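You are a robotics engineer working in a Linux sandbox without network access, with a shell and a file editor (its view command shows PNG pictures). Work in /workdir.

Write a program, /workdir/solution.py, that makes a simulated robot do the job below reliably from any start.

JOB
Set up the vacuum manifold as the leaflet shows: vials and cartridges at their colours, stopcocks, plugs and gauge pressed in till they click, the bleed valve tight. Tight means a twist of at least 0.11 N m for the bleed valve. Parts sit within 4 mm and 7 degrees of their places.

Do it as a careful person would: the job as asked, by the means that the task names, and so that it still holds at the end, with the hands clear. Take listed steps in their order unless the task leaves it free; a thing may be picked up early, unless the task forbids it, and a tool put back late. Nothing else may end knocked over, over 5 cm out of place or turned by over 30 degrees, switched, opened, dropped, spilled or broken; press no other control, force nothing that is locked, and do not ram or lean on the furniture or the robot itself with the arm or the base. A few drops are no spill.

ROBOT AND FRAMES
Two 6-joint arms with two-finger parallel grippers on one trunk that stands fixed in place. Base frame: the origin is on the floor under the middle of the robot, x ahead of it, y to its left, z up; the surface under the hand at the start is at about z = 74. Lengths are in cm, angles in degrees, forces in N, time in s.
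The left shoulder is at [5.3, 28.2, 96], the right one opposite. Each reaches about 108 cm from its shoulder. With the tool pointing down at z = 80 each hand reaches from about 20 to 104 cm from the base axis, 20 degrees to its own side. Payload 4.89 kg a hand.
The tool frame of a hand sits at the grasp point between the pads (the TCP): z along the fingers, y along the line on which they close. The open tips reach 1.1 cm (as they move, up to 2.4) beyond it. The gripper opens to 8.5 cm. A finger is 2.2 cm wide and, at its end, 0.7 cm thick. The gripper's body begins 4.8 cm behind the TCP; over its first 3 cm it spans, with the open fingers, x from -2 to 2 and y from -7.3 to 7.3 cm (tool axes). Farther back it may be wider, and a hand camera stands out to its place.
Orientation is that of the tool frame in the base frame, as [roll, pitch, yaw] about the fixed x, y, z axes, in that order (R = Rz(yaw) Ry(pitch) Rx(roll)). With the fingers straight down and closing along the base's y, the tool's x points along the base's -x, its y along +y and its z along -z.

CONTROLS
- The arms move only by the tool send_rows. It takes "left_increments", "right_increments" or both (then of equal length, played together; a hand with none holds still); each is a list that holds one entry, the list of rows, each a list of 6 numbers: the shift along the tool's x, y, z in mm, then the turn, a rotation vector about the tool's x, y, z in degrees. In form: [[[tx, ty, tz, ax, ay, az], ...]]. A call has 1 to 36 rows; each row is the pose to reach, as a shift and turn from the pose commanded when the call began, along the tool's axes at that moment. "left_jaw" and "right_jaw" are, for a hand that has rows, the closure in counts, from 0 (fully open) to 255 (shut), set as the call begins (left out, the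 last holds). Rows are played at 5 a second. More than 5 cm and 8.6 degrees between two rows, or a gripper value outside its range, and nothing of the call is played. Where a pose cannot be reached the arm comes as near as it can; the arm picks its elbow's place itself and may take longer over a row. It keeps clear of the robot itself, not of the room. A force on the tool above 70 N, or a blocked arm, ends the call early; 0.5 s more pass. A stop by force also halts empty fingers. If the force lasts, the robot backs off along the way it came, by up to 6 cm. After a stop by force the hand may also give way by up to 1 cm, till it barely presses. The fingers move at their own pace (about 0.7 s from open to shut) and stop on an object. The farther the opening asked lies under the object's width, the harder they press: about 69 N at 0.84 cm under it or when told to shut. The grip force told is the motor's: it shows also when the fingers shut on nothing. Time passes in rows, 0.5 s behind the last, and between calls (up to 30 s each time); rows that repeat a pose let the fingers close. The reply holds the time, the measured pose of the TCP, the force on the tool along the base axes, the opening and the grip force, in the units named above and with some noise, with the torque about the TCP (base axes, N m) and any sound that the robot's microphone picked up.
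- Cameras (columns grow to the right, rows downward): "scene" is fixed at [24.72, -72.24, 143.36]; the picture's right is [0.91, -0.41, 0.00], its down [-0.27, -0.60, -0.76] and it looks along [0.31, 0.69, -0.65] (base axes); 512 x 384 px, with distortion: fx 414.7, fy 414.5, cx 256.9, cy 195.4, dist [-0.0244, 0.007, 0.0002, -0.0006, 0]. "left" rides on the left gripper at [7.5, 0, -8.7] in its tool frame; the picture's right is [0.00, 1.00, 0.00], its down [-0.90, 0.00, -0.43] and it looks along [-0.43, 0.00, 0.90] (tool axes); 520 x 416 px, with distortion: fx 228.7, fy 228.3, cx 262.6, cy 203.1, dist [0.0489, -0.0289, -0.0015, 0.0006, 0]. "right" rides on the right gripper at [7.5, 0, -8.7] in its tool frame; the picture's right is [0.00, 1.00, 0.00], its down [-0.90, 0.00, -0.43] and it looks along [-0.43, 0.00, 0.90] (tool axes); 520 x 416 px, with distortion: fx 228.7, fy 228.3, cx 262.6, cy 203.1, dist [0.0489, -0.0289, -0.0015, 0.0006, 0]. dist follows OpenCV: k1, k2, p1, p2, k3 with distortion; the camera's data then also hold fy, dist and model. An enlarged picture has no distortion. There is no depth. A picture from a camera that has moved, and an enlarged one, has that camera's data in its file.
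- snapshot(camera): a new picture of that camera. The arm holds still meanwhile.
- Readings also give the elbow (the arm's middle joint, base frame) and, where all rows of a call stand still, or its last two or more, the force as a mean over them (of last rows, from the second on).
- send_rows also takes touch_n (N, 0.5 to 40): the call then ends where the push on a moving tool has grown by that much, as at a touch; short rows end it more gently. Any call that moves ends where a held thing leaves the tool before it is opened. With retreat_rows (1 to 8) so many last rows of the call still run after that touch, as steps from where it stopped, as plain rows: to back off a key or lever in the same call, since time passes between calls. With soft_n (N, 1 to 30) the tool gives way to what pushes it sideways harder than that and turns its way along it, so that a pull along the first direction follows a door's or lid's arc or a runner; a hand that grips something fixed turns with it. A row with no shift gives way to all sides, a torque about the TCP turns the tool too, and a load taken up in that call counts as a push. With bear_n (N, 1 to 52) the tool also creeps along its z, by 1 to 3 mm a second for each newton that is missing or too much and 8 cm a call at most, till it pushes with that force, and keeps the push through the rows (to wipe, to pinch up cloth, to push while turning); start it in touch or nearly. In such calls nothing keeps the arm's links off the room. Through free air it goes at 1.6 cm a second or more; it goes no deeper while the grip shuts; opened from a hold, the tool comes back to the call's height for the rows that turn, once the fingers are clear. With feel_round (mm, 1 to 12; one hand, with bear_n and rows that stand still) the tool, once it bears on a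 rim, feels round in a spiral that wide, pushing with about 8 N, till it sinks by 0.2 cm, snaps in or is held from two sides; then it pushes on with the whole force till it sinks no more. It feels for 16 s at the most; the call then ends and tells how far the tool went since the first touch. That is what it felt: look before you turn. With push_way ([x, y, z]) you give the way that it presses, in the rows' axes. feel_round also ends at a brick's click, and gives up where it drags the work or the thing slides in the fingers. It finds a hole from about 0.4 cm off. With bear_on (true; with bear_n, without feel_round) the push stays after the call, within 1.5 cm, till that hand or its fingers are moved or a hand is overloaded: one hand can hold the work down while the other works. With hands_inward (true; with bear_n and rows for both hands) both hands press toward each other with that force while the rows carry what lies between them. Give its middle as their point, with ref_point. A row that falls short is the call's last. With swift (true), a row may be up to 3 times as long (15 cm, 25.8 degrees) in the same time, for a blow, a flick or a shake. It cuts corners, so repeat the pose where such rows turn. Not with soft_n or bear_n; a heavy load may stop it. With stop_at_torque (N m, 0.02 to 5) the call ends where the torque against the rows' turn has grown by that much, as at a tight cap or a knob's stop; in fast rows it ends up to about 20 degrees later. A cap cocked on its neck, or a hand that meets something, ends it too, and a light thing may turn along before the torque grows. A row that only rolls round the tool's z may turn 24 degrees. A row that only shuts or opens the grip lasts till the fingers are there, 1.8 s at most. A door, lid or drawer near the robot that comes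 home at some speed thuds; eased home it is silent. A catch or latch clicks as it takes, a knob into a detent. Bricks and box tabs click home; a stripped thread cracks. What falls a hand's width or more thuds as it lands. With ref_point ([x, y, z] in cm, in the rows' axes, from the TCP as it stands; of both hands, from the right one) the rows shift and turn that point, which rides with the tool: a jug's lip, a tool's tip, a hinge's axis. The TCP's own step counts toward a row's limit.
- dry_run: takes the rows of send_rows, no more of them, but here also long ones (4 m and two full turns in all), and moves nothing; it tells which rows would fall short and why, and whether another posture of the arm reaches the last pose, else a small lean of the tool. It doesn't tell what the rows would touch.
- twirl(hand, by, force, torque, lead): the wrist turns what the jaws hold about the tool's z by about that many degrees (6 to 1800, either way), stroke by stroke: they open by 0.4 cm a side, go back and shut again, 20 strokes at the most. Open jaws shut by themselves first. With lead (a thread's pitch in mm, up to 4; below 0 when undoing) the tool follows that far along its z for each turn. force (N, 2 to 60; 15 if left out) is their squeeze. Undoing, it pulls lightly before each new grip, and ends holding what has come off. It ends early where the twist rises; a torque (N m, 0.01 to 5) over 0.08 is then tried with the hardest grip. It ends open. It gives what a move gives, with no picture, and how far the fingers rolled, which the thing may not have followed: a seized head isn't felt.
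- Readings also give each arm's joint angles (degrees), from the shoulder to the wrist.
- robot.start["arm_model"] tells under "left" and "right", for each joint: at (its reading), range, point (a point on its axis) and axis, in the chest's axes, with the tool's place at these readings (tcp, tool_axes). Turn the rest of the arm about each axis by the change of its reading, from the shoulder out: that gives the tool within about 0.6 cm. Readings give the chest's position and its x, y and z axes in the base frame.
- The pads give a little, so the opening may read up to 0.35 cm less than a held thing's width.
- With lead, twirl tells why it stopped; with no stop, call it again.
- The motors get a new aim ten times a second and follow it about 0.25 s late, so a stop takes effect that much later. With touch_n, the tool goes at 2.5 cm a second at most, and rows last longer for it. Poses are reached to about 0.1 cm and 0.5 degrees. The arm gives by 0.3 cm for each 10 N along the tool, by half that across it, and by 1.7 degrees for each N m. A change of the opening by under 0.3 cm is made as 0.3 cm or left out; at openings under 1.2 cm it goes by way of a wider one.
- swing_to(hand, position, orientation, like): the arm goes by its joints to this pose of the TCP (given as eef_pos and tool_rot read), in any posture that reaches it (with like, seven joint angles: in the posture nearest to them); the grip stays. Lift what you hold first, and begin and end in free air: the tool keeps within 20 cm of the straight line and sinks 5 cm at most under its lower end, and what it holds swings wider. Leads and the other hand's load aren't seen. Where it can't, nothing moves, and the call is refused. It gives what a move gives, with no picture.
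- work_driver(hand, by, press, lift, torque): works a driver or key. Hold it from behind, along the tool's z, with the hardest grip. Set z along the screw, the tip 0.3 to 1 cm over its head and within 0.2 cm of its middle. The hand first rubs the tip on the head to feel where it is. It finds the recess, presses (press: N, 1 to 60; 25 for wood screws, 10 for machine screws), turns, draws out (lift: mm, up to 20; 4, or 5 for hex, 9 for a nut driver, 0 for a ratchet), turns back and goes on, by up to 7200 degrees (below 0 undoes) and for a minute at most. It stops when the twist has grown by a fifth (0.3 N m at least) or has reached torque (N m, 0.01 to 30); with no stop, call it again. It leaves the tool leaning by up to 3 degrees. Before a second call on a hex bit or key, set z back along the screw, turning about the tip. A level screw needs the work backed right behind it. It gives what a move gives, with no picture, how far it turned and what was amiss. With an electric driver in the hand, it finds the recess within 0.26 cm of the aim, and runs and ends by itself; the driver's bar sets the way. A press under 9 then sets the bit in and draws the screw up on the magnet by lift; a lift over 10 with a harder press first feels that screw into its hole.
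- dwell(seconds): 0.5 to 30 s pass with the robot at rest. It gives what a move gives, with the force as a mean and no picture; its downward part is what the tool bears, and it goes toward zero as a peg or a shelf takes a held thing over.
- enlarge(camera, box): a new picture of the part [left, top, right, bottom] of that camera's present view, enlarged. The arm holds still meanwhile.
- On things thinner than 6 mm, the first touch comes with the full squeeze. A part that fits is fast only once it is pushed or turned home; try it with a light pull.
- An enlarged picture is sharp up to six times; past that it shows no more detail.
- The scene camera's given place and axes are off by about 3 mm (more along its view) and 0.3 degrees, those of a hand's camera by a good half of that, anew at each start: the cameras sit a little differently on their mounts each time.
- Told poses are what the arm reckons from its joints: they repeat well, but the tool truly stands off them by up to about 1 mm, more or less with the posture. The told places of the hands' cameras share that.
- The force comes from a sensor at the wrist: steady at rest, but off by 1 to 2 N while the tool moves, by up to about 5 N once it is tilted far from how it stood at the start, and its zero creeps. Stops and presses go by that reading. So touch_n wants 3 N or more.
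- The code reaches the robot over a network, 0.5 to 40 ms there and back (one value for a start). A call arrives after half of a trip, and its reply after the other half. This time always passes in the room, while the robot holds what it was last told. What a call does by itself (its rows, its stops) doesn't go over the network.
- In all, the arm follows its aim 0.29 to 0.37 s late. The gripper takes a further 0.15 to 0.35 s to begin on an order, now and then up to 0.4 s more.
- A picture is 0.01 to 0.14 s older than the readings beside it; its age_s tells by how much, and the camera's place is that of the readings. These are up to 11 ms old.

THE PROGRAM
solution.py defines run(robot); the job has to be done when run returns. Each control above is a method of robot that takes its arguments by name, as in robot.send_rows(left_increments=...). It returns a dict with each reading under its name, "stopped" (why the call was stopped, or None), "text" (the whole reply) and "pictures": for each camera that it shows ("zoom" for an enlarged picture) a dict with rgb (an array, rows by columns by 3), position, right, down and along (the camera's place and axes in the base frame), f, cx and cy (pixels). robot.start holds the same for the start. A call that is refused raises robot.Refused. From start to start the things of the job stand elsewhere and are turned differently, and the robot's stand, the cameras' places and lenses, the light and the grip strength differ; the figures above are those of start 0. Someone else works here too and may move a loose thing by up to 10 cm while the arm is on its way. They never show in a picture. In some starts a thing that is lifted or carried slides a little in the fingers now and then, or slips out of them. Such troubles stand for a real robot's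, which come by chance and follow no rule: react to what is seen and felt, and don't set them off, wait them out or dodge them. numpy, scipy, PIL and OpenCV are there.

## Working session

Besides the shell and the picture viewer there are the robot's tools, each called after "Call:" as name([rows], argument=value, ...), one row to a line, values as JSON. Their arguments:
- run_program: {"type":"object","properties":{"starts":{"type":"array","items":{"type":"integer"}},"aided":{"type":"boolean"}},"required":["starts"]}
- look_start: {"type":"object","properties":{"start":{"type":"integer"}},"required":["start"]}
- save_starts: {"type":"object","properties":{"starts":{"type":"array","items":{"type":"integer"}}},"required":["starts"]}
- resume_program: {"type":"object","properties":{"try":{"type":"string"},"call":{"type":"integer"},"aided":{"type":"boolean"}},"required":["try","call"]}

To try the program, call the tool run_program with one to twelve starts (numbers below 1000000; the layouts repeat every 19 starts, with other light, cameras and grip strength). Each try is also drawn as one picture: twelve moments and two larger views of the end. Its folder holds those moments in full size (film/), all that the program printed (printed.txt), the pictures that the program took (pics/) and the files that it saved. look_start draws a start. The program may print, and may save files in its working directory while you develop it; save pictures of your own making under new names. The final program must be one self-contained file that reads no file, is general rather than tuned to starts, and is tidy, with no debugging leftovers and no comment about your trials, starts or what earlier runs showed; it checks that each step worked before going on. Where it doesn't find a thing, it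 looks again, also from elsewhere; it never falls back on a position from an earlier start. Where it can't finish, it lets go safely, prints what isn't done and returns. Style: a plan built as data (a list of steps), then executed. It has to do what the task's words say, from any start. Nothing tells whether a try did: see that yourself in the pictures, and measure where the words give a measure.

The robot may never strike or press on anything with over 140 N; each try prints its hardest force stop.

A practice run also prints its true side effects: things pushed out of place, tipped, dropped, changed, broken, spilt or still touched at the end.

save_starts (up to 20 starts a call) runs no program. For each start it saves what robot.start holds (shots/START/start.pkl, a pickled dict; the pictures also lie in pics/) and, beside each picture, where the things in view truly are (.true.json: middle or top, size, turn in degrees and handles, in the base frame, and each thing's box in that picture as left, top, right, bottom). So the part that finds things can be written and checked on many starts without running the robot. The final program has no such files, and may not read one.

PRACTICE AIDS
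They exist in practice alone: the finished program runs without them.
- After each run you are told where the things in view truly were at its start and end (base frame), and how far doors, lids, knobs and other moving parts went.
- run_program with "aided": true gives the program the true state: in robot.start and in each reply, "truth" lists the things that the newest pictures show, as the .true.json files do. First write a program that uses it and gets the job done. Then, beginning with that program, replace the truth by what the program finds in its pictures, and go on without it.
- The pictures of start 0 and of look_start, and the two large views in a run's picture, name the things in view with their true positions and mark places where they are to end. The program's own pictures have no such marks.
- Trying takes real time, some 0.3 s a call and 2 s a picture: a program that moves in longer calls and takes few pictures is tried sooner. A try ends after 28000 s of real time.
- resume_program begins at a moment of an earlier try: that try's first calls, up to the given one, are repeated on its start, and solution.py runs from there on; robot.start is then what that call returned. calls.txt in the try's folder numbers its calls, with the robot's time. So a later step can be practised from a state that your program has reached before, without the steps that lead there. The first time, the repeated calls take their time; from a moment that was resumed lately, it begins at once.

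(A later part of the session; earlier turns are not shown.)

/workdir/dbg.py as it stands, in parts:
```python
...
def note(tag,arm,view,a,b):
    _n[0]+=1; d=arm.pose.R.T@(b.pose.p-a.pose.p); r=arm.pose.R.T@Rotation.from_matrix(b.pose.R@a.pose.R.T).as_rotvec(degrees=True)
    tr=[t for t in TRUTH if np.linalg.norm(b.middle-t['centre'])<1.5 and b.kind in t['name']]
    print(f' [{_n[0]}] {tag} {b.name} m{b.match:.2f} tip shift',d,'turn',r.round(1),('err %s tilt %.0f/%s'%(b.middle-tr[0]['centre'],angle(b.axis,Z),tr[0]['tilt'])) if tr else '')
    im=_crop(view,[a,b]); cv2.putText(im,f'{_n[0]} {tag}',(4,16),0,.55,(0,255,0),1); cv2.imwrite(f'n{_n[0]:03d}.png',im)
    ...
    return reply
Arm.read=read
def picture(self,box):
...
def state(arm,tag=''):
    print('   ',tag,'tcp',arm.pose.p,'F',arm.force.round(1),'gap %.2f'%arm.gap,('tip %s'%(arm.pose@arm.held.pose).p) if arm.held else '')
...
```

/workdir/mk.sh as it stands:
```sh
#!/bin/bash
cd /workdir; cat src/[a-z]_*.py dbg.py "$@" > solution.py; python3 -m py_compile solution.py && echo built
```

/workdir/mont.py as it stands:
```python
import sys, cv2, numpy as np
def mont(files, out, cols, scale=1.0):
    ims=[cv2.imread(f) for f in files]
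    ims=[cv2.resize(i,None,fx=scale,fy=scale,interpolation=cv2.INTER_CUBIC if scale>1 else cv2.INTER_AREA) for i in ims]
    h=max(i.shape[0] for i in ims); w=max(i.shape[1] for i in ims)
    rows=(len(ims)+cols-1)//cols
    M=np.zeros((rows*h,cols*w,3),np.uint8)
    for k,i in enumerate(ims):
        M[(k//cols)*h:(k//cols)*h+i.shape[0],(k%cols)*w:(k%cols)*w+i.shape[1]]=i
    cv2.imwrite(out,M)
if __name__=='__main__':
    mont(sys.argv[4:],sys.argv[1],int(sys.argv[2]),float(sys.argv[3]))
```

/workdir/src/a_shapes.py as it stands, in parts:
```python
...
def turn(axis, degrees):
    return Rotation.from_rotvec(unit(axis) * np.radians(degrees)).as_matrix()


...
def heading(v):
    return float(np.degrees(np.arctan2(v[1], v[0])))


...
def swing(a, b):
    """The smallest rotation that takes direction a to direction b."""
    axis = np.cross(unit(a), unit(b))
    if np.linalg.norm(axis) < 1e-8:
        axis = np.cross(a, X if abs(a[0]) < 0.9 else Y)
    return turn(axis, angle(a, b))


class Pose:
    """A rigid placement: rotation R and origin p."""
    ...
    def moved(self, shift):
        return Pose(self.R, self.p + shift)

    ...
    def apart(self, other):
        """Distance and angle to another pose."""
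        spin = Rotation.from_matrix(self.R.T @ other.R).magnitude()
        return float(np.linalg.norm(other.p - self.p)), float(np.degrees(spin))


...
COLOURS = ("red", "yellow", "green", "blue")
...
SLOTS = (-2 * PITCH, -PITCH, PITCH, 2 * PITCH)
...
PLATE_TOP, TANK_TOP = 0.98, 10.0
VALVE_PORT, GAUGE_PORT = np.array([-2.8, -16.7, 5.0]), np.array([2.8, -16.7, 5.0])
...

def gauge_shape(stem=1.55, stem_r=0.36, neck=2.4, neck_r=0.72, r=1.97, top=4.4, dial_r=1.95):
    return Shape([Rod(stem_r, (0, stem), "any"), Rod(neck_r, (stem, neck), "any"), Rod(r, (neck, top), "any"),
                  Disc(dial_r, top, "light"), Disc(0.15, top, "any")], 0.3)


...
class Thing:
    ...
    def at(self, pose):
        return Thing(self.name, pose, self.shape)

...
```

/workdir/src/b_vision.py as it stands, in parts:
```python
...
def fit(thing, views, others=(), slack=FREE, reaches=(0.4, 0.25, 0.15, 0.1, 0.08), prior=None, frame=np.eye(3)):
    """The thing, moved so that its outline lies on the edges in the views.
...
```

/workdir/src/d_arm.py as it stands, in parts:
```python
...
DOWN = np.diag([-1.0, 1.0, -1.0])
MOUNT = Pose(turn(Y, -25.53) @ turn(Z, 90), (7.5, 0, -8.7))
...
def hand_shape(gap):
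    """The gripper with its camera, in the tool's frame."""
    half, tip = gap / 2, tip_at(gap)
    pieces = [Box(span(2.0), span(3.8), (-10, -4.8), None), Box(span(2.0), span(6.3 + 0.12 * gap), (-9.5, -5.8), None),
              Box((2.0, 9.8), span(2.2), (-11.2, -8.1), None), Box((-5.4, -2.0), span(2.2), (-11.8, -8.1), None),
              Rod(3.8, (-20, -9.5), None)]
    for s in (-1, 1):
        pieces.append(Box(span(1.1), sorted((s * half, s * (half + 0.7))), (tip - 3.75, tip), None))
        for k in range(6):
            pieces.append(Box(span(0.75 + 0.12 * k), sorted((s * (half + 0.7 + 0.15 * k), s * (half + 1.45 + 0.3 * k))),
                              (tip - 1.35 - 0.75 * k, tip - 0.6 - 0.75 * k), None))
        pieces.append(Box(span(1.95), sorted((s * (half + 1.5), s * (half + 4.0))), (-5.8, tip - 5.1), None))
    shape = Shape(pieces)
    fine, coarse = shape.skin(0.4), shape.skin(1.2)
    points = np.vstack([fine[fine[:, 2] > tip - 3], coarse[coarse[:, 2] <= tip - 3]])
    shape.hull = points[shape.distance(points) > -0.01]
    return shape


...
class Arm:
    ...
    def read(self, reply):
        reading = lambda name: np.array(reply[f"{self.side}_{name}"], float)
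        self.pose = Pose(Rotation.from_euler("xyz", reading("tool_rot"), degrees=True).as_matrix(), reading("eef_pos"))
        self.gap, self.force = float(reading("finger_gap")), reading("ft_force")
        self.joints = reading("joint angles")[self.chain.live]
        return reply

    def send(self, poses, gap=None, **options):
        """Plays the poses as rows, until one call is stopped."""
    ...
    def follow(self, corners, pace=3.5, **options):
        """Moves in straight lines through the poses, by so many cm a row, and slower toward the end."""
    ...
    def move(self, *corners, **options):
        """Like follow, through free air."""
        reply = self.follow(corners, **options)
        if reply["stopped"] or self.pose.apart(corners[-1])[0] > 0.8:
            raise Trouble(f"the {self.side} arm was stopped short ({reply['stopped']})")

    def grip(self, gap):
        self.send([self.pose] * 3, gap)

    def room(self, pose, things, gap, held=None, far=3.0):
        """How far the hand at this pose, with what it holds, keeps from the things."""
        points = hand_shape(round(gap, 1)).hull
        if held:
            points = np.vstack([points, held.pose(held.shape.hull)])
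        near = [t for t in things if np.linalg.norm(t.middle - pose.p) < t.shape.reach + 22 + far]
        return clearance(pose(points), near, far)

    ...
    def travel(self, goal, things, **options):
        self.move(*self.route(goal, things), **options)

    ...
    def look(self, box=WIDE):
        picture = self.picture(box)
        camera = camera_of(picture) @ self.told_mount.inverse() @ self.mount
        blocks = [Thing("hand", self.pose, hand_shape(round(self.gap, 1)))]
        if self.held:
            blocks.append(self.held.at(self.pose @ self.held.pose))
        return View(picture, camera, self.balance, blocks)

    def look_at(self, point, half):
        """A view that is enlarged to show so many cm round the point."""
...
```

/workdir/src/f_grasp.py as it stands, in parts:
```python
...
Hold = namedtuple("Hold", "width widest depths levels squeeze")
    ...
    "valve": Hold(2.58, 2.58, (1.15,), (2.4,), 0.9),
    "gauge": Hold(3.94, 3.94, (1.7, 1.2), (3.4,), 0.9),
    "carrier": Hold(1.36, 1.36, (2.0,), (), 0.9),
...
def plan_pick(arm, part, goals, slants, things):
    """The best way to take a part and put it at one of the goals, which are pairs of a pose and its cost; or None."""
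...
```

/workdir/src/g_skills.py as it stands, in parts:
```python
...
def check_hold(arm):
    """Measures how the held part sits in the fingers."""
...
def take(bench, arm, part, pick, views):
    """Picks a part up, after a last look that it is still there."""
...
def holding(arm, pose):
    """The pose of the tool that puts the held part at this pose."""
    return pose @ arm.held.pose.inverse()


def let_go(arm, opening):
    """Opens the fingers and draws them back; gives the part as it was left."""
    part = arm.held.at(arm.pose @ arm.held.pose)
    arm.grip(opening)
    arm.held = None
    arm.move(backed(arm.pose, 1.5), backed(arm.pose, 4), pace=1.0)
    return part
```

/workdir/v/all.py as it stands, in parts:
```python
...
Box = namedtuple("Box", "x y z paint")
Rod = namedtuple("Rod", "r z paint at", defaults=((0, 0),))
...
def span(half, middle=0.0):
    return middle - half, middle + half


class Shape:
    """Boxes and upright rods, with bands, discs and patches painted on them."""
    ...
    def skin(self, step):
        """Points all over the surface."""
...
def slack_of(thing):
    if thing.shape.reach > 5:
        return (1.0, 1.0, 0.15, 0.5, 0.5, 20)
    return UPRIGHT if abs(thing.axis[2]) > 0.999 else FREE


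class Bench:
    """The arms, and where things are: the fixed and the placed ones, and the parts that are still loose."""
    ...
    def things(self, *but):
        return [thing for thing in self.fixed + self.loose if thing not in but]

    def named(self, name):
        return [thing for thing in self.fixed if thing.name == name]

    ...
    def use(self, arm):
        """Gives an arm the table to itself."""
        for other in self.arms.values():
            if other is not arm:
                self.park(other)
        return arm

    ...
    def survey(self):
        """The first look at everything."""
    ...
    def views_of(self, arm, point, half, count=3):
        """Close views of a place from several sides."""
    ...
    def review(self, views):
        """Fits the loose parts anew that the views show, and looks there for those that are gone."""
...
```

```bash
cd /workdir && python3 - <<'E'
s=open('src/d_arm.py').read()
s=s.replace('''              Box((2.0, 9.8), span(2.2), (-11.2, -8.1), None), Box((-5.4, -2.0), span(2.2), (-11.8, -8.1), None),
              Rod(3.8, (-20, -9.5), None)]''','''              Box((-5.4, -2.0), span(2.2), (-11.8, -8.1), None), Rod(3.8, (-20, -9.5), None)]''')
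s=s.replace('''    shape = Shape(pieces)
    fine, coarse = shape.skin(0.4), shape.skin(1.2)
    points = np.vstack([fine[fine[:, 2] > tip - 3], coarse[coarse[:, 2] <= tip - 3]])
''','''    shape, camera = Shape(pieces), Shape([Box((2.0, 9.8), span(2.2), (-11.2, -8.1), None)])
    fine, coarse = shape.skin(0.4), shape.skin(1.2)
    points = np.vstack([fine[fine[:, 2] > tip - 3], coarse[coarse[:, 2] <= tip - 3], camera.skin(1.2)])
''')
s=s.replace('"""The gripper with its camera, in the tool\'s frame."""','"""The gripper in the tool\'s frame; its hull takes in the camera too."""')
open('src/d_arm.py','w').write(s)
E
./mk.sh x1.py; wc -l src/*.py
```

```text
built
  356 src/a_shapes.py
  175 src/b_vision.py
  232 src/c_search.py
  239 src/d_arm.py
  107 src/e_bench.py
  113 src/f_grasp.py
   52 src/g_skills.py
 1274 total
```

Call:
run_program(starts=[0], aided=true)

```text
start 0: the program crashed; ended at 268 s after 108 calls; force stops 0; side effects: none; picture: runs/009_start0/film.png
truly, at the start (base frame, cm): vial carrier middle [47.1, 28.4, 78.3], turned -94.0 degrees; manifold lid middle [46.4, -0.1, 76.2], turned -86.0 degrees; red-banded vial middle [56.4, 26.8, 78.2], turned -98.0 degrees; red-banded cartridge middle [80.9, 25.8, 77.7], turned -78.0 degrees; yellow-banded vial middle [57.6, 35.6, 78.2], turned -98.0 degrees; yellow-banded cartridge middle [74.8, 15.8, 77.7], turned -132.0 degrees; green-banded vial middle [55.7, 22.5, 78.2], turned -98.0 degrees; green-banded cartridge middle [59.8, 39.3, 74.9], turned 66.0 degrees; blue-banded vial middle [57.0, 31.2, 78.2], turned -98.0 degrees; blue-banded cartridge middle [84.8, 21.1, 77.7], turned -39.0 degrees; luer stopcock middle [50.0, -17.7, 74.6], turned -66.0 degrees; luer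 stopcock middle [62.3, -30.3, 74.6], turned -152.0 degrees; luer stopcock middle [50.6, -34.5, 74.6], turned 19.0 degrees; luer stopcock middle [48.3, -38.0, 74.6], turned -12.0 degrees; blanking plug middle [41.4, -17.7, 74.7], turned -129.0 degrees; blanking plug middle [51.7, -25.7, 74.7], turned 87.0 degrees
truly, at the end (base frame, cm): vial carrier middle [47.1, 28.4, 78.3], turned -94.0 degrees; manifold lid middle [46.4, -0.1, 76.2], turned -86.0 degrees; red-banded vial middle [56.4, 26.8, 78.2], turned -98.0 degrees; red-banded cartridge middle [80.9, 25.8, 77.7], turned -78.0 degrees; yellow-banded vial middle [57.6, 35.6, 78.2], turned -98.0 degrees; yellow-banded cartridge middle [74.8, 15.8, 77.7], turned -132.0 degrees; green-banded vial middle [55.7, 22.5, 78.2], turned -98.0 degrees; green-banded cartridge middle [59.8, 39.3, 74.9], turned 66.0 degrees; blue-banded vial middle [57.0, 31.2, 78.2], turned -98.0 degrees; blue-banded cartridge middle [84.8, 21.1, 77.7], turned -39.0 degrees; luer stopcock middle [50.0, -17.7, 74.6], turned -66.0 degrees; luer stopcock middle [62.3, -30.3, 74.6], turned -152.0 degrees; luer stopcock middle [50.6, -34.5, 74.6], turned 19.0 degrees; luer stopcock middle [48.3, -38.0, 74.6], turned -12.0 degrees; blanking plug middle [41.4, -17.7, 74.7], turned -129.0 degrees; blanking plug middle [51.7, -25.7, 74.7], turned 87.0 degrees
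 0. -0.] 
    taken tcp [ 71.67 -32.94  82.91] F [-0.5 -0.2 -1. ] gap 4.15 tip [ 71.67 -32.95  77.95]
 [6] hold gauge m0.78 tip shift [ 0.17  0.09 -0.14] turn [ 0.2  1.4 -0.9] 
   t252 r [ 63.23 -14.18  84.09] F [ 0.2 -0.1 -0.8] gap 4.15/68N | None |  
   t254 r [ 63.21 -14.22  83.81] F [-0.7 -1.2 -0.7] gap 4.15/68N | stopped in row 7 (right hand): the force on the tool changed by as much as was asked; the commanded pose now lies on the row's line, as far along as the tool got | stopped in row 7 (right hand): the force on the tool changed by as much as was asked; the commanded pose now lies on the row's line, as far along as the tool got {'stopped in row 7 (right hand)': "the force on the tool changed by as much as was asked; the commanded pose now lies on the row's line, as far along as the tool got"}
    touch tcp [ 63.21 -14.22  83.81] F [-0.7 -1.2 -0.7] gap 4.15 tip [ 63.11 -14.18  78.99]
   t256 r [ 63.14 -14.22  83.46] F [-5.  -1.4  9.2] gap 4.15/68N | None |  
    bear 10 tcp [ 63.14 -14.22  83.46] F [-5.  -1.4  9.2] gap 4.15 tip [ 63.02 -14.17  78.64]
   t259 r [ 63.15 -14.18  83.01] F [-8.  -0.9 19.8] gap 4.15/68N | None |  
    bear 20 tcp [ 63.15 -14.18  83.01] F [-8.  -0.9 19.8] gap 4.15 tip [ 63.03 -14.16  78.19]
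   t261 r [ 63.12 -14.14  82.53] F [-11.   -2.2  30.3] gap 4.15/68N | None | heard: snap {'heard': 'snap'}
    bear 30 tcp [ 63.12 -14.14  82.53] F [-11.   -2.2  30.3] gap 4.15 tip [ 63.01 -14.13  77.71]
   t264 r [ 63.15 -14.09  82.37] F [-14.9  -4.   44. ] gap 4.11/68N | None |  
    bear 45 tcp [ 63.15 -14.09  82.37] F [-14.9  -4.   44. ] gap 4.11 tip [ 63.06 -14.06  77.55]
   t266 r [ 63.15 -14.1   82.38] F [-0.5 -0.6 -0.1] gap 5.00/0N | None |  
   t268 r [ 63.22 -14.27  84.32] F [ 0.2 -0.2 -0.7] gap 5.00/0N | None |  
Traceback (most recent call last):
  File "solution.py", line 1342, in run
    bench.fixed.append(let_go(arm,5))
                       ~~~~~~^^^^^^^
  File "solution.py", line 1273, in let_go
    arm.move(backed(arm.pose, 1.5), backed(arm.pose, 4), pace=1.0)
    ~~~~~~~~^^^^^^^^^^^^^^^^^^^^^^^^^^^^^^^^^^^^^^^^^^^^^^^^^^^^^^
  File "solution.py", line 923, in move
    raise Trouble(f"the {self.side} arm was stopped short ({reply['stopped']})")
<run_path>.Trouble: the right arm was stopped short (None)
```

```bash
cd /workdir && head -52 runs/009_start0/printed.txt | cut -c1-420; ls runs/009_start0; python3 mont.py v/a.png 3 1 runs/009_start0/n0*.png
```

```text
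   tank [60.3  -0.51 78.94] tilt 0 m0.77
   leaflet [91.8  -5.97 86.34] tilt 30 m0.93
   stopcock rack [ 56.89 -30.99  75.42] tilt 0 m0.96
   cartridge rack [66.76 30.05 74.89] tilt 0 m0.89
   gauge rack [ 68.5  -28.6   75.04] tilt 0 m0.87
   vial rack [56.64 29.09 75.73] tilt 0 m0.66
   plug rack [ 46.39 -27.    74.94] tilt 0 m0.88
   carrier [47.1  28.45 78.27] tilt 0 m0.88
   lid [46.44 -0.12 76.07] tilt 0 m0.80
   red vial [56.34 26.87 78.12] tilt 0 m0.64
   green vial [55.68 22.51 78.2 ] tilt 0 m0.62
   yellow vial [57.57 35.6  78.15] tilt 0 m0.48
   blue vial [56.94 31.22 78.12] tilt 0 m0.52
   valve [ 75.06 -23.98  75.49] tilt 0 m0.99
   red cartridge [80.9  25.83 77.68] tilt 0 m0.84
   stopcock [ 50.04 -17.71  74.53] tilt 90 m0.90
   stopcock [ 48.35 -37.99  74.54] tilt 90 m0.89
   stopcock [ 62.38 -30.22  74.52] tilt 91 m0.83
   stopcock [ 50.68 -34.55  74.56] tilt 90 m0.89
   plug [ 41.47 -17.78  74.67] tilt 89 m0.83
   plug [ 51.82 -25.68  74.63] tilt 91 m0.73
   yellow cartridge [74.79 15.87 77.66] tilt 0 m0.87
   green cartridge [59.72 39.31 74.89] tilt 88 m0.83
   blue cartridge [84.75 21.13 77.66] tilt 0 m0.86
   gauge [ 71.69 -32.96  76.18] tilt 0 m0.76
refit tank [60.29  2.52 73.93] [60.36  2.51 74.02] -0.06637928693632268 0.735132075940005
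valve [ 75.03 -23.99  75.49] 0.9552596851930584
cost 0.06751223435500862 open 3.88 3.48
 [1] last valve m0.97 tip shift [ 0.03  0.01 -0.  ] turn [ 0.  0. -0.] 
    taken tcp [ 74.98 -24.    82.25] F [ 0.1 -0.9 -0.6] gap 2.55 tip [ 74.99 -23.96  77.95]
 [2] hold valve m0.94 tip shift [-0.06  0.03 -0.  ] turn [ 0.  -0.6  0.1] 
   t130 r [ 57.5  -14.31  83.5 ] F [ 0.1 -0.2 -0.6] gap 2.55/67N | None |  
   t131 r [ 57.49 -14.17  83.05] F [ 0.2  2.6 -2.7] gap 2.55/68N | stopped in row 6 (right hand): the force on the tool changed by as much as was asked; the commanded pose now lies on the row's line, as far along as the tool got | stopped in row 6 (right hand): the force on the tool changed by as much as was asked; the commanded pose now lies on the row's line, as far along as the tool got {'stopped in row 6 (right h
    touch tcp [ 57.49 -14.17  83.05] F [ 0.2  2.6 -2.7] gap 2.55 tip [ 57.48 -14.09  78.75]
   t132 r [ 57.49 -14.17  83.05] F [-0.7  3.3 -2.3] gap 2.55/68N | None |  
   t154 r [ 57.47 -14.25  82.96] F [-0.1 -0.3  0. ] gap 3.81/0N | None | fingers rolled: 360.0 / strokes: 3 {'fingers rolled': 360.0, 'strokes': 3}
    twirl tcp [ 57.47 -14.25  82.96] F [-0.1 -0.3  0. ] gap 3.81 tip [ 57.44 -14.33  78.66]
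 [3] valve valve m0.15 tip shift [-0.    0.   -0.05] turn [ 0.  0. -0.] 
   t221 r [ 57.4  -14.14  82.82] F [-0.4 -0.7 -0.7] gap 3.81/0N | None | fingers rolled: 900.0 / strokes: 6 {'fingers rolled': 900.0, 'strokes': 6}
    twirl tcp [ 57.4  -14.14  82.82] F [-0.4 -0.7 -0.7] gap 3.81 tip [ 57.36 -14.23  78.52]
 [4] valve valve m0.10 tip shift [-0.   -0.   -0.08] turn [ 0. -0. -0.] 
gauge [ 71.62 -32.91  76.16] 0.6190436323834064
cost 0.10126274558578453 open 5.24 4.84
 [5] last gauge m0.72 tip shift [-0.08 -0.03  0.  ] turn [-0.  0. -0.] 
    taken tcp [ 71.67 -32.94  82.91] F [-0.5 -0.2 -1. ] gap 4.15 tip [ 71.67 -32.95  77.95]
 [6] hold gauge m0.78 tip shift [ 0.17  0.09 -0.14] turn [ 0.2  1.4 -0.9] 
   t252 r [ 63.23 -14.18  84.09] F [ 0.2 -0.1 -0.8] gap 4.15/68N | None |  
   t254 r [ 63.21 -14.22  83.81] F [-0.7 -1.2 -0.7] gap 4.15/68N | stopped in row 7 (right hand): the force on the tool changed by as much as was asked; the commanded pose now lies on the row's line, as far along as the tool got | stopped in row 7 (right hand): the force on the tool changed by as much as was asked; the commanded pose now lies on the row's line, as far along as the tool got {'stopped in row 7 (right h
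    touch tcp [ 63.21 -14.22  83.81] F [-0.7 -1.2 -0.7] gap 4.15 tip [ 63.11 -14.18  78.99]
   t256 r [ 63.14 -14.22  83.46] F [-5.  -1.4  9.2] gap 4.15/68N | None |  
    bear 10 tcp [ 63.14 -14.22  83.46] F [-5.  -1.4  9.2] gap 4.15 tip [ 63.02 -14.17  78.64]
   t259 r [ 63.15 -14.18  83.01] F [-8.  -0.9 19.8] gap 4.15/68N | None |  
calls.txt
film
film.png
n001.png
n002.png
n003.png
n004.png
n005.png
n006.png
pics
printed.txt
solution.py
```

View /workdir/v/a.png

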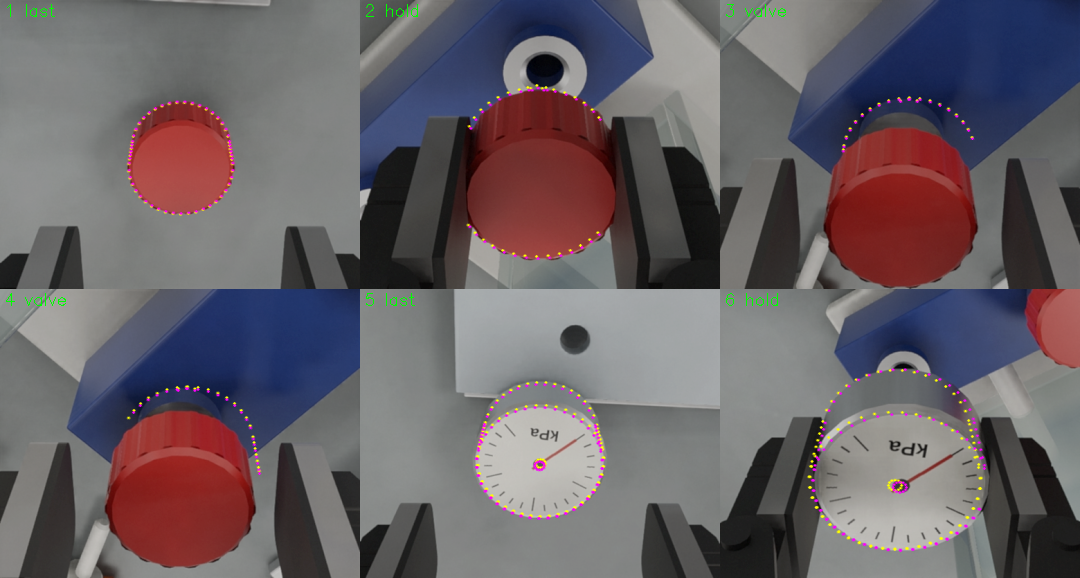

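```bash
cd /workdir && python3 - <<'E'
s=open('dbg.py').read()
a=s.index("_STD=("); b=s.index("Arm.read=read")
s=s[:a]+'''_STD=tuple(f'{s}_{k}' for s in('left','right') for k in('eef_pos','tool_rot','ft_force','wrist_torque','finger_gap','grasp_force','joint angles','elbow'))+('clock','chest','left joints','right joints')
_read=Arm.read
def read(self,reply):
    _read(self,reply)
    extra=[l.replace("the force on the tool changed by as much as was asked; the commanded pose now lies on the row's line, as far along as the tool got",'TOUCH') for l in reply['text'].split('\\n') if l.strip() and not l.startswith(_STD)]
    if extra or VERB[0]==2: print('   t%.0f'%reply['clock'],self.side[0],self.pose.p,'F',self.force.round(1),'gap %.2f/%.0fN'%(self.gap,reply[self.side+'_grasp_force']),'|',' / '.join(extra)[:300])
    return reply
'''+s[b:]
open('dbg.py','w').write(s)
s=open('src/a_shapes.py').read()
s=s.replace("r=1.97, top=4.4, dial_r=1.95","r=2.08, top=4.4, dial_r=1.93")
open('src/a_shapes.py','w').write(s)
s=open('src/f_grasp.py').read()
s=s.replace("Hold(3.94, 3.94,","Hold(4.18, 4.18,")
open('src/f_grasp.py','w').write(s)
s=open('src/d_arm.py').read()
s=s.replace('''        reply = self.follow(corners, **options)
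        if reply["stopped"] or''','''        reply = self.follow(corners, **options)
        if not reply["stopped"] and self.pose.apart(corners[-1])[0] > 0.12:
            reply = self.follow(corners[-1:], **options)
        if reply["stopped"] or''')
open('src/d_arm.py','w').write(s)
E
cat > xlib.py <<'E'

def fetch(bench,arm,name,goals,slants=(0,),things=None):
    part=[t for t in bench.loose if t.name==name][0]
    views=bench.views_of(arm,part.middle,max(8,part.shape.reach)); bench.review(views)
    print(name,part.middle,'m%.2f'%part.match)
    pick=plan_pick(arm,part,goals,slants,things or bench.things(part)); print('cost %.2f'%pick.cost,'open',pick.grasp.opening,pick.release)
    take(bench,arm,part,pick,views); state(arm,'taken')
    return pick
def refit(bench,arm,name,point,half):
    t=bench.named(name)[0]; views=bench.views_of(arm,t.pose(point),half)
    n=fit(t,views,bench.things(t),slack_of(t)); print('refit',name,t.pose.p,n.pose.p,'yaw %.2f m%.2f'%(heading(n.pose.R[:,0]),n.match)); t.pose=n.pose; return t.pose
def side_look(bench,arm,point,things,half=3,yaw=0):
    R=turn(Z,yaw)@turn(Y,-40)@DOWN; cam=Pose(R)@MOUNT
    arm.travel(Pose(R,point-cam.R[:,2]*24-cam.p+cam.R[:,1]*5),bench.things()); v=arm.look_at(point,half)
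    note('side',arm,v,things[0],things[-1]); return v
E
cat > x1.py <<'E'
def run(robot):
    bench=Bench(robot); bench.survey()
    arm=bench.use(bench.arms['right'])
    tank=refit(bench,arm,'tank',[0,-14,3],9)
    goals=[(tank@Pose(turn(Z,a),VALVE_PORT-Z*1.0),0) for a in range(0,360,15)]
    pick=fetch(bench,arm,'valve',goals)
    arm.travel(holding(arm,pick.goal.moved(Z*2.5)),bench.things()); check_hold(arm)
    VERB[0]=2
    arm.move(holding(arm,pick.goal.moved(Z*1.3)),pace=1)
    arm.follow([holding(arm,pick.goal.moved(-Z*.3))],pace=.1,touch_n=6); state(arm,'touch')
    arm.send([arm.pose]*6,bear_n=4); state(arm,'bear')
    r=arm.read(robot.twirl(hand='right',by=1800,force=25,torque=0.16,lead=0.8)); state(arm,'twirl'); print(r['text'][-300:],r['right_wrist_torque'])
    arm.grip(1.6)
    for k in range(3):
        r=arm.send([arm.pose@Pose(turn(Z,a)) for a in np.arange(1,16)*1.0],stop_at_torque=0.05 if k==0 else .04); print('twist',r['right_wrist_torque'],heading(arm.pose.R[:,0]))
    VERB[0]=1
    bench.fixed.append(let_go(arm,3.6))
    side_look(bench,arm,tank(VALVE_PORT),[bench.fixed[-1]],yaw=60)
    arm=bench.use(bench.arms['left'])
    tank=refit(bench,arm,'tank',[0,0,3],14)
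    pick=fetch(bench,arm,'carrier',[(tank@Pose(turn(Z,a),Z*PLATE_TOP),0) for a in (0,180)])
    arm.travel(holding(arm,pick.goal.moved(Z*10.5)),bench.things()); check_hold(arm)
    VERB[0]=2
    arm.move(holding(arm,pick.goal.moved(Z*9.5)),pace=1)
    arm.follow([holding(arm,pick.goal.moved(Z*1))],pace=.4,touch_n=5); state(arm,'down')
    arm.follow([holding(arm,pick.goal.moved(-Z*.5))],pace=.15,touch_n=4); state(arm,'touch')
    VERB[0]=1
    bench.fixed.append(let_go(arm,2.4))
    carrier=refit(bench,arm,'carrier',[0,0,4],12)
    for c,y in zip(COLOURS[::-1],SLOTS):
        goal=Pose(tank.R,carrier([0,y*np.sign(carrier.R[:,0]@tank.R[:,0]),0.4]))
        yaw={'blue':0,'green':90,'yellow':45,'red':0}[c]
        pick=fetch(bench,arm,c+' vial',[(goal.moved(Z*5)@Pose(turn(Z,a)),0) for a in range(0,360,15)])
        arm.travel(holding(arm,goal.moved(Z*10)@Pose(pick.goal.R)),bench.things())
        over=Pose(turn(Z,yaw)@DOWN,arm.pose.p); arm.move(over); check_hold(arm)
        now=arm.pose@arm.held.pose; goal=Pose(swing(now.R[:,2],Z)@now.R,goal.p)
        print('room',[round(arm.room(holding(arm,goal.moved(Z*h)),bench.things(),1.7),2) for h in (0,.5,1)],[round(arm.room(holding(arm,goal.moved(Z*h)),bench.things(),2.2),2) for h in (0,.5,1)])
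        VERB[0]=2
        arm.move(holding(arm,goal.moved(Z*4.4)),pace=1.5)
        arm.follow([holding(arm,goal.moved(-Z*.3))],pace=.2,touch_n=4); state(arm,'touch')
        note('in',arm,arm.look(),arm.held.at(goal),arm.held.at(goal))
        try: bench.fixed.append(let_go(arm,2.2))
        except Trouble as e: print(e)
        VERB[0]=1
    pick=fetch(bench,arm,'lid',[(tank@Pose(turn(Z,a),Z*9.2),0) for a in (0,180)])
    arm.travel(holding(arm,pick.goal.moved(Z*2.5)),bench.things()); check_hold(arm)
    VERB[0]=2
    arm.move(holding(arm,pick.goal.moved(Z*1.3)),pace=1)
    arm.follow([holding(arm,pick.goal.moved(-Z*.5))],pace=.15,touch_n=5); state(arm,'touch')
    VERB[0]=1
    bench.fixed.append(let_go(arm,2.7)); refit(bench,arm,'lid',[0,0,2],13)
E
./mk.sh xlib.py x1.py
```

```text
built
```

Call:
run_program(starts=[0], aided=true)

```text
start 0: the program ran to its end; ended at 505 s after 242 calls; force stops 0; side effects: none; picture: runs/010_start0/film.png
truly, at the start (base frame, cm): vial carrier middle [47.1, 28.4, 78.3], turned -94.0 degrees; manifold lid middle [46.4, -0.1, 76.2], turned -86.0 degrees; red-banded vial middle [56.4, 26.8, 78.2], turned -98.0 degrees; red-banded cartridge middle [80.9, 25.8, 77.7], turned -78.0 degrees; yellow-banded vial middle [57.6, 35.6, 78.2], turned -98.0 degrees; yellow-banded cartridge middle [74.8, 15.8, 77.7], turned -132.0 degrees; green-banded vial middle [55.7, 22.5, 78.2], turned -98.0 degrees; green-banded cartridge middle [59.8, 39.3, 74.9], turned 66.0 degrees; blue-banded vial middle [57.0, 31.2, 78.2], turned -98.0 degrees; blue-banded cartridge middle [84.8, 21.1, 77.7], turned -39.0 degrees; luer stopcock middle [50.0, -17.7, 74.6], turned -66.0 degrees; luer stopcock middle [62.3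, -30.3, 74.6], turned -152.0 degrees; luer stopcock middle [50.6, -34.5, 74.6], turned 19.0 degrees; luer stopcock middle [48.3, -38.0, 74.6], turned -12.0 degrees; blanking plug middle [41.4, -17.7, 74.7], turned -129.0 degrees; blanking plug middle [51.7, -25.7, 74.7], turned 87.0 degrees
truly, at the end (base frame, cm): vial carrier middle [60.4, 2.5, 79.3], turned -90.0 degrees; manifold lid middle [60.3, 2.5, 85.4], turned -90.0 degrees; red-banded vial middle [60.4, 8.9, 79.2], turned -98.0 degrees; red-banded cartridge middle [80.9, 25.8, 77.7], turned -78.0 degrees; yellow-banded vial middle [60.3, 5.8, 79.2], turned -68.0 degrees; yellow-banded cartridge middle [74.8, 15.8, 77.7], turned -132.0 degrees; green-banded vial middle [60.3, -0.7, 79.2], turned -38.0 degrees; green-banded cartridge middle [59.8, 39.3, 74.9], turned 66.0 degrees; blue-banded vial middle [60.4, -3.9, 79.2], turned -128.0 degrees; blue-banded cartridge middle [84.8, 21.1, 77.7], turned -39.0 degrees; luer stopcock middle [50.0, -17.7, 74.6], turned -66.0 degrees; luer stopcock middle [62.3, -30.3, 74.6], turned -152.0 degrees; luer stopcock middle [50.6, -34.5, 74.6], turned 19.0 degrees; luer stopcock middle [48.3, -38.0, 74.6], turned -12.0 degrees; blanking plug middle [41.4, -17.7, 74.7], turned -129.0 degrees; blanking plug middle [51.7, -25.7, 74.7], turned 87.0 degrees
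 turn [ 0.1 -0.3  0.1] err [-0.08 -0.02  0.22] tilt 0/0
room [np.float64(-0.29), np.float64(0.02), np.float64(0.02)] [np.float64(-0.4), np.float64(-0.23), np.float64(-0.15)]
   t457 l [60.55  8.93 88.12] F [0.3 0.2 0.1] gap 1.77/27N | 
   t463 l [60.47  8.92 83.96] F [-0.2  0.4  0.3] gap 1.77/26N | stopped in row 24 (left hand): TOUCH
    touch tcp [60.47  8.92 83.96] F [-0.2  0.4  0.3] gap 1.77 tip [60.26  8.92 75.68]
 [17] in red vial m0.00 tip shift [0. 0. 0.] turn [0. 0. 0.] err [-0.09  0.   -0.04] tilt 0/0
   t464 l [60.47  8.92 83.96] F [0.2 0.7 0.3] gap 2.21/0N | left_mean force: [0.12, 0.39, 0.23] / right_mean force: [0.04, -0.79, 0.0]
   t466 l [60.47  8.95 87.97] F [-0.5  0.3 -1.1] gap 2.21/0N | 
   t471 l [42.97 -0.08 87.95] F [ 0.6  0.8 -0.2] gap 2.21/0N | left_mean force: [0.36, 0.67, -0.26] / right_mean force: [0.24, -0.12, -0.32]
   t474 l [51.79 -9.2  88.01] F [-0.5  1.1 -0.1] gap 2.21/0N | left_mean force: [-0.08, 0.8, -0.21] / right_mean force: [0.2, -0.76, -0.22]
lid [46.45 -0.14 76.15] m0.89
cost 0.03 open 3.0 2.6
   t478 l [46.44 -0.15 83.7 ] F [ 0.4 -0.1 -0.2] gap 2.99/0N | left_mean force: [0.16, 0.44, -0.47] / right_mean force: [0.24, -0.69, -0.27]
 [18] last lid m0.87 tip shift [ 0.04 -0.04  0.01] turn [0.1 0.  0. ] err [-0.01 -0.06 -0.06] tilt 0/0
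   t483 l [46.4  -0.17 78.64] F [-0.4  0.3  0.1] gap 1.77/62N | left_mean force: [-0.05, 0.24, 0.43] / right_mean force: [0.17, -0.12, -0.12]
    taken tcp [46.41 -0.17 82.71] F [ 0.2  0.5 -2.3] gap 1.77 tip [46.39 -0.15 78.06]
 [19] hold lid m0.76 tip shift [-0.06 -0.05  0.05] turn [-0.  -0.3 -0. ] err [-0.01  0.   -0.04] tilt 1/1
   t491 l [60.23  2.58 89.22] F [ 0.1  0.1 -1.8] gap 1.77/62N | 
   t494 l [60.22  2.55 87.98] F [ 0.   0.4 -1.8] gap 1.77/62N | stopped in row 12 (left hand): TOUCH
    touch tcp [60.22  2.55 87.98] F [ 0.   0.4 -1.8] gap 1.77 tip [60.23  2.48 83.28]
   t496 l [60.22  2.55 87.99] F [0.4 0.6 0.3] gap 2.69/0N | left_mean force: [0.26, 0.41, -0.09] / right_mean force: [0.06, -0.1, -0.14]
   t500 l [65.69 11.47 95.25] F [ 0.   0.  -0.1] gap 2.69/0N | left_mean force: [-0.07, 0.15, 0.0] / right_mean force: [0.38, 0.04, -0.19]
   t502 l [56.78  2.49 95.31] F [0.3 0.6 0. ] gap 2.69/0N | left_mean force: [-0.01, 0.43, 0.07] / right_mean force: [0.34, 0.21, -0.42]
   t505 l [65.73 -6.59 95.25] F [-0.3  0.3 -0.8] gap 2.69/0N | left_mean force: [-0.02, 0.31, -0.38] / right_mean force: [-0.1, -0.23, -0.15]
refit lid [60.23  2.48 83.28] [60.24  2.55 83.3 ] yaw 0.09 m0.83
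```

```bash
cd /workdir; d=$(ls -d runs/* | tail -1); cut -c1-260 $d/printed.txt | head -60; python3 mont.py v/a.png 5 0.9 $d/n0*.png
```

```text
   t3 l [ 46.01  58.   105.98] F [-0.3 -0.2  0. ] gap 8.53/0N | left_mean force: [-0.59, 0.22, -0.02] / right_mean force: [-0.51, -0.35, -0.47]
   t6 r [ 56.01 -40.01 103.98] F [ 0.5  0.  -0.3] gap 8.53/0N | left_mean force: [-0.12, -0.21, 0.05] / right_mean force: [0.23, -0.1, -0.29]
   t8 r [ 42.01 -47.95 104.46] F [ 0.3 -0.2 -0.5] gap 8.53/0N | left_mean force: [-0.14, 0.16, -0.01] / right_mean force: [-0.55, -0.48, -0.63]
   t10 r [ 55.95 -48.05 104.54] F [-1.  -0.2 -1. ] gap 8.53/0N | left_mean force: [-0.04, -0.03, -0.01] / right_mean force: [-0.39, 0.25, -0.76]
   t12 r [ 70.04 -47.99 104.5 ] F [-1.  -0.1 -0.4] gap 8.53/0N | left_mean force: [-0.03, 0.21, 0.12] / right_mean force: [0.31, -0.04, -0.51]
   t14 r [ 82.99 -48.05 104.49] F [ 0.5  0.3 -0.6] gap 8.53/0N | left_mean force: [-0.02, -0.07, -0.06] / right_mean force: [0.53, 0.21, -0.28]
   t16 r [ 83.04 -27.97 104.49] F [-0.4 -0.4 -1.4] gap 8.53/0N | left_mean force: [-0.14, 0.16, -0.09] / right_mean force: [-0.08, -0.1, -0.93]
   t18 r [ 69.96 -27.95 104.52] F [-0.1 -0.8 -1.1] gap 8.53/0N | left_mean force: [-0.03, 0.06, 0.03] / right_mean force: [-0.48, -0.47, -0.99]
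   t20 r [ 56.   -28.02 104.49] F [ 0.4 -0.1 -1.3] gap 8.53/0N | left_mean force: [-0.06, 0.11, 0.19] / right_mean force: [-0.53, -0.32, -1.23]
   t22 r [ 42.07 -27.99 104.51] F [ 0.2 -0.4 -0.3] gap 8.53/0N | left_mean force: [-0.01, 0.03, -0.02] / right_mean force: [-0.69, -0.47, -0.73]
   t24 r [ 41.98  -7.98 104.53] F [-1.1 -0.1 -0.1] gap 8.53/0N | left_mean force: [-0.19, 0.15, 0.08] / right_mean force: [-1.14, 0.28, -0.52]
   t26 r [ 56.    -8.05 104.51] F [ 0.4  0.  -0.1] gap 8.53/0N | left_mean force: [-0.02, 0.0, 0.1] / right_mean force: [0.62, -0.34, -0.2]
   t28 r [ 69.95  -8.06 104.43] F [-0.1  0.3 -0.5] gap 8.53/0N | left_mean force: [-0.28, 0.11, 0.0] / right_mean force: [0.37, -0.13, -0.35]
   t30 r [ 83.03  -7.99 104.51] F [-0.9 -0.9 -1.1] gap 8.53/0N | left_mean force: [-0.19, -0.11, 0.07] / right_mean force: [-0.53, -0.45, -0.55]
   t36 r [ 45.77 -57.86 106.04] F [ 0.1 -0.2 -0.6] gap 8.53/0N | left_mean force: [-0.1, 0.33, -0.16] / right_mean force: [-0.64, -0.22, -0.97]
   t41 l [ 55.99  40.01 104.01] F [-0.6  0.3  0.1] gap 8.53/0N | left_mean force: [-0.26, 0.04, 0.03] / right_mean force: [-0.47, -0.11, -0.62]
   t43 l [ 41.98  47.93 104.52] F [0.  0.1 0. ] gap 8.53/0N | left_mean force: [-0.56, 0.42, -0.13] / right_mean force: [-0.19, -0.37, -0.6]
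   t45 l [ 56.04  48.04 104.46] F [-0.4  0.3 -0.1] gap 8.53/0N | left_mean force: [-0.06, 0.27, 0.0] / right_mean force: [-0.02, -0.19, -0.75]
   t47 l [ 69.99  48.   104.47] F [-0.6  0.2  0.1] gap 8.53/0N | left_mean force: [0.35, 0.09, 0.19] / right_mean force: [-0.12, 0.04, -0.62]
   t48 l [ 82.95  48.04 104.53] F [-0.2  0.2 -0.2] gap 8.53/0N | left_mean force: [0.05, -0.01, 0.09] / right_mean force: [-0.09, -0.34, -0.56]
   t51 l [ 83.05  28.01 104.5 ] F [0.1 0.2 0. ] gap 8.53/0N | left_mean force: [-0.28, 0.06, 0.05] / right_mean force: [-0.04, 0.1, -0.43]
   t53 l [ 70.03  28.02 104.51] F [-0.3  0.4  0.1] gap 8.53/0N | left_mean force: [-0.78, 0.19, -0.17] / right_mean force: [-0.43, 0.1, -0.35]
   t55 l [ 55.98  27.97 104.53] F [ 0.1  0.1 -0.4] gap 8.53/0N | left_mean force: [-0.27, 0.2, -0.36] / right_mean force: [-0.33, -0.06, -0.56]
   t56 l [ 41.97  28.   104.51] F [0.2 0.4 0.1] gap 8.53/0N | left_mean force: [-0.54, 0.11, -0.11] / right_mean force: [-0.3, 0.09, 0.03]
   t59 l [ 42.     8.   104.46] F [-0.3  0.4 -0.3] gap 8.53/0N | left_mean force: [-0.34, -0.27, 0.07] / right_mean force: [0.03, -0.23, -0.37]
   t60 l [ 56.03   8.02 104.52] F [-0.5  0.4  0.3] gap 8.53/0N | left_mean force: [0.09, 0.29, 0.29] / right_mean force: [-0.12, 0.15, -0.04]
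   t63 l [ 70.    8.  104.5] F [-0.4  0.2  0.6] gap 8.53/0N | left_mean force: [0.03, 0.2, 0.31] / right_mean force: [-0.18, 0.1, -0.31]
   t65 l [ 83.03   7.99 104.47] F [-0.6  0.1 -0.6] gap 8.53/0N | left_mean force: [-0.55, 0.19, 0.22] / right_mean force: [0.19, 0.29, -0.79]
   t101 l [ 45.96  57.92 106.  ] F [ 0.3  0.  -0.4] gap 8.53/0N | left_mean force: [-0.5, 0.38, -0.69] / right_mean force: [-0.41, -0.13, -0.2]
   t106 r [ 65.8  -20.48  88.01] F [-0.5 -0.9  0.3] gap 8.53/0N | left_mean force: [0.06, 0.13, -0.24] / right_mean force: [-0.01, -0.21, -0.08]
   t108 r [ 56.9  -11.56  88.01] F [-0.1  0.2 -1.2] gap 8.53/0N | left_mean force: [0.04, 0.18, -0.28] / right_mean force: [-0.1, 0.23, -0.93]
   t111 r [65.85 -2.47 88.04] F [ 0.  -0.4 -0.1] gap 8.53/0N | left_mean force: [0.05, 0.01, -0.16] / right_mean force: [-0.11, -0.41, -0.34]
refit tank [60.3   2.5  73.92] [60.36  2.51 74.01] yaw -0.05 m0.76
   t115 r [ 80.52 -33.07  87.95] F [ 0.1 -0.5  0.3] gap 8.53/0N | left_mean force: [0.04, 0.04, -0.19] / right_mean force: [-0.08, -0.42, -0.02]
   t117 r [ 71.58 -23.92  88.11] F [ 0.  -0.5  0. ] gap 8.53/0N | left_mean force: [-0.14, -0.03, -0.31] / right_mean force: [-0.13, -0.33, -0.07]
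   t121 r [ 80.47 -14.95  88.04] F [-0.7 -0.5 -0.4] gap 8.53/0N | left_mean force: [-0.19, 0.0, -0.31] / right_mean force: [-0.34, -0.73, -0.29]
valve [ 75.03 -23.98  75.48] m0.96
cost 0.07 open 3.88 3.48
   t124 r [ 75.09 -23.95  83.26] F [-0.2 -0.2 -0.5] gap 3.91/0N | left_mean force: [-0.23, 0.01, -0.37] / right_mean force: [-0.36, -0.21, -0.63]
 [1] last valve m0.96 tip shift [ 0.    0.02 -0.  ] turn [-0.  0. -0.] 
   t129 r [ 74.97 -23.96  78.28] F [-0.6  0.1 -0.8] gap 2.55/67N | left_mean force: [-0.23, 0.01, -0.32] / right_mean force: [-0.35, -0.04, -0.32]
    taken tcp [ 75.   -23.95  82.31] F [-0.1 -0.8 -1.1] gap 2.55 tip [ 75.06 -23.95  78.  ]
 [2] hold valve m0.95 tip shift [-0.04  0.03 -0.02] turn [ 0.  -0.7  0.1] 
   t137 r [ 57.54 -14.32  83.59] F [-0.2 -0.6 -0.1] gap 2.55/67N | 
   t138 r [ 57.45 -14.26  83.17] F [-0.2 -0.8 -0.9] gap 2.55/67N | stopped in row 7 (right hand): TOUCH
    touch tcp [ 57.45 -14.26  83.17] F [-0.2 -0.8 -0.9] gap 2.55 tip [ 57.47 -14.21  78.88]
   t140 r [ 57.49 -14.19  83.04] F [-2.1  1.5  3.9] gap 2.55/67N | left_mean force: [-0.03, 0.06, -0.23] / right_mean force: [-1.92, 1.43, 3.03]
    bear tcp [ 57.49 -14.19  83.04] F [-2.1  1.5  3.9] gap 2.55 tip [ 57.5  -14.13  78.75]
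   t210 r [ 57.47 -14.21  82.85] F [ 0.  -0.3 -0.9] gap 3.81/0N | left_mean force: [-0.02, 0.03, -0.27] / right_mean force: [0.07, -0.59, -1.05] / fingers rolled: 1080.0 / strokes: 7
    twirl tcp [ 57.47 -14.21  82.85] F [ 0.  -0.3 -0.9] gap 3.81 tip [ 57.38 -14.36  78.56]
0.05, 0.02, 0.0]
right_finger_gap: 3.81
right_grasp_force: 0.2
right_joint angles: [15.4, 26.2, 0.0, 107.3, 133.1, 90.6, 150.4]
right_elbow: [23.89, -36.31, 134.11]
chest position: [-0.02, -0.01, 95.99]
chest axes: [[1.0, 0.0, 0.0], [0.0, 1.0, 0.0], [0.0, 0.0, 1.0]]
fingers rolled: 1080.0
strokes: 7 [0.05, 0.02, 0.0]
   t212 r [ 57.46 -14.2   82.86] F [-0.4 -0.1 -0.3] gap 2.55/55N | left_mean force: [-0.03, 0.05, -0.28] / right_mean force: [-0.21, -0.2, -0.5]
```

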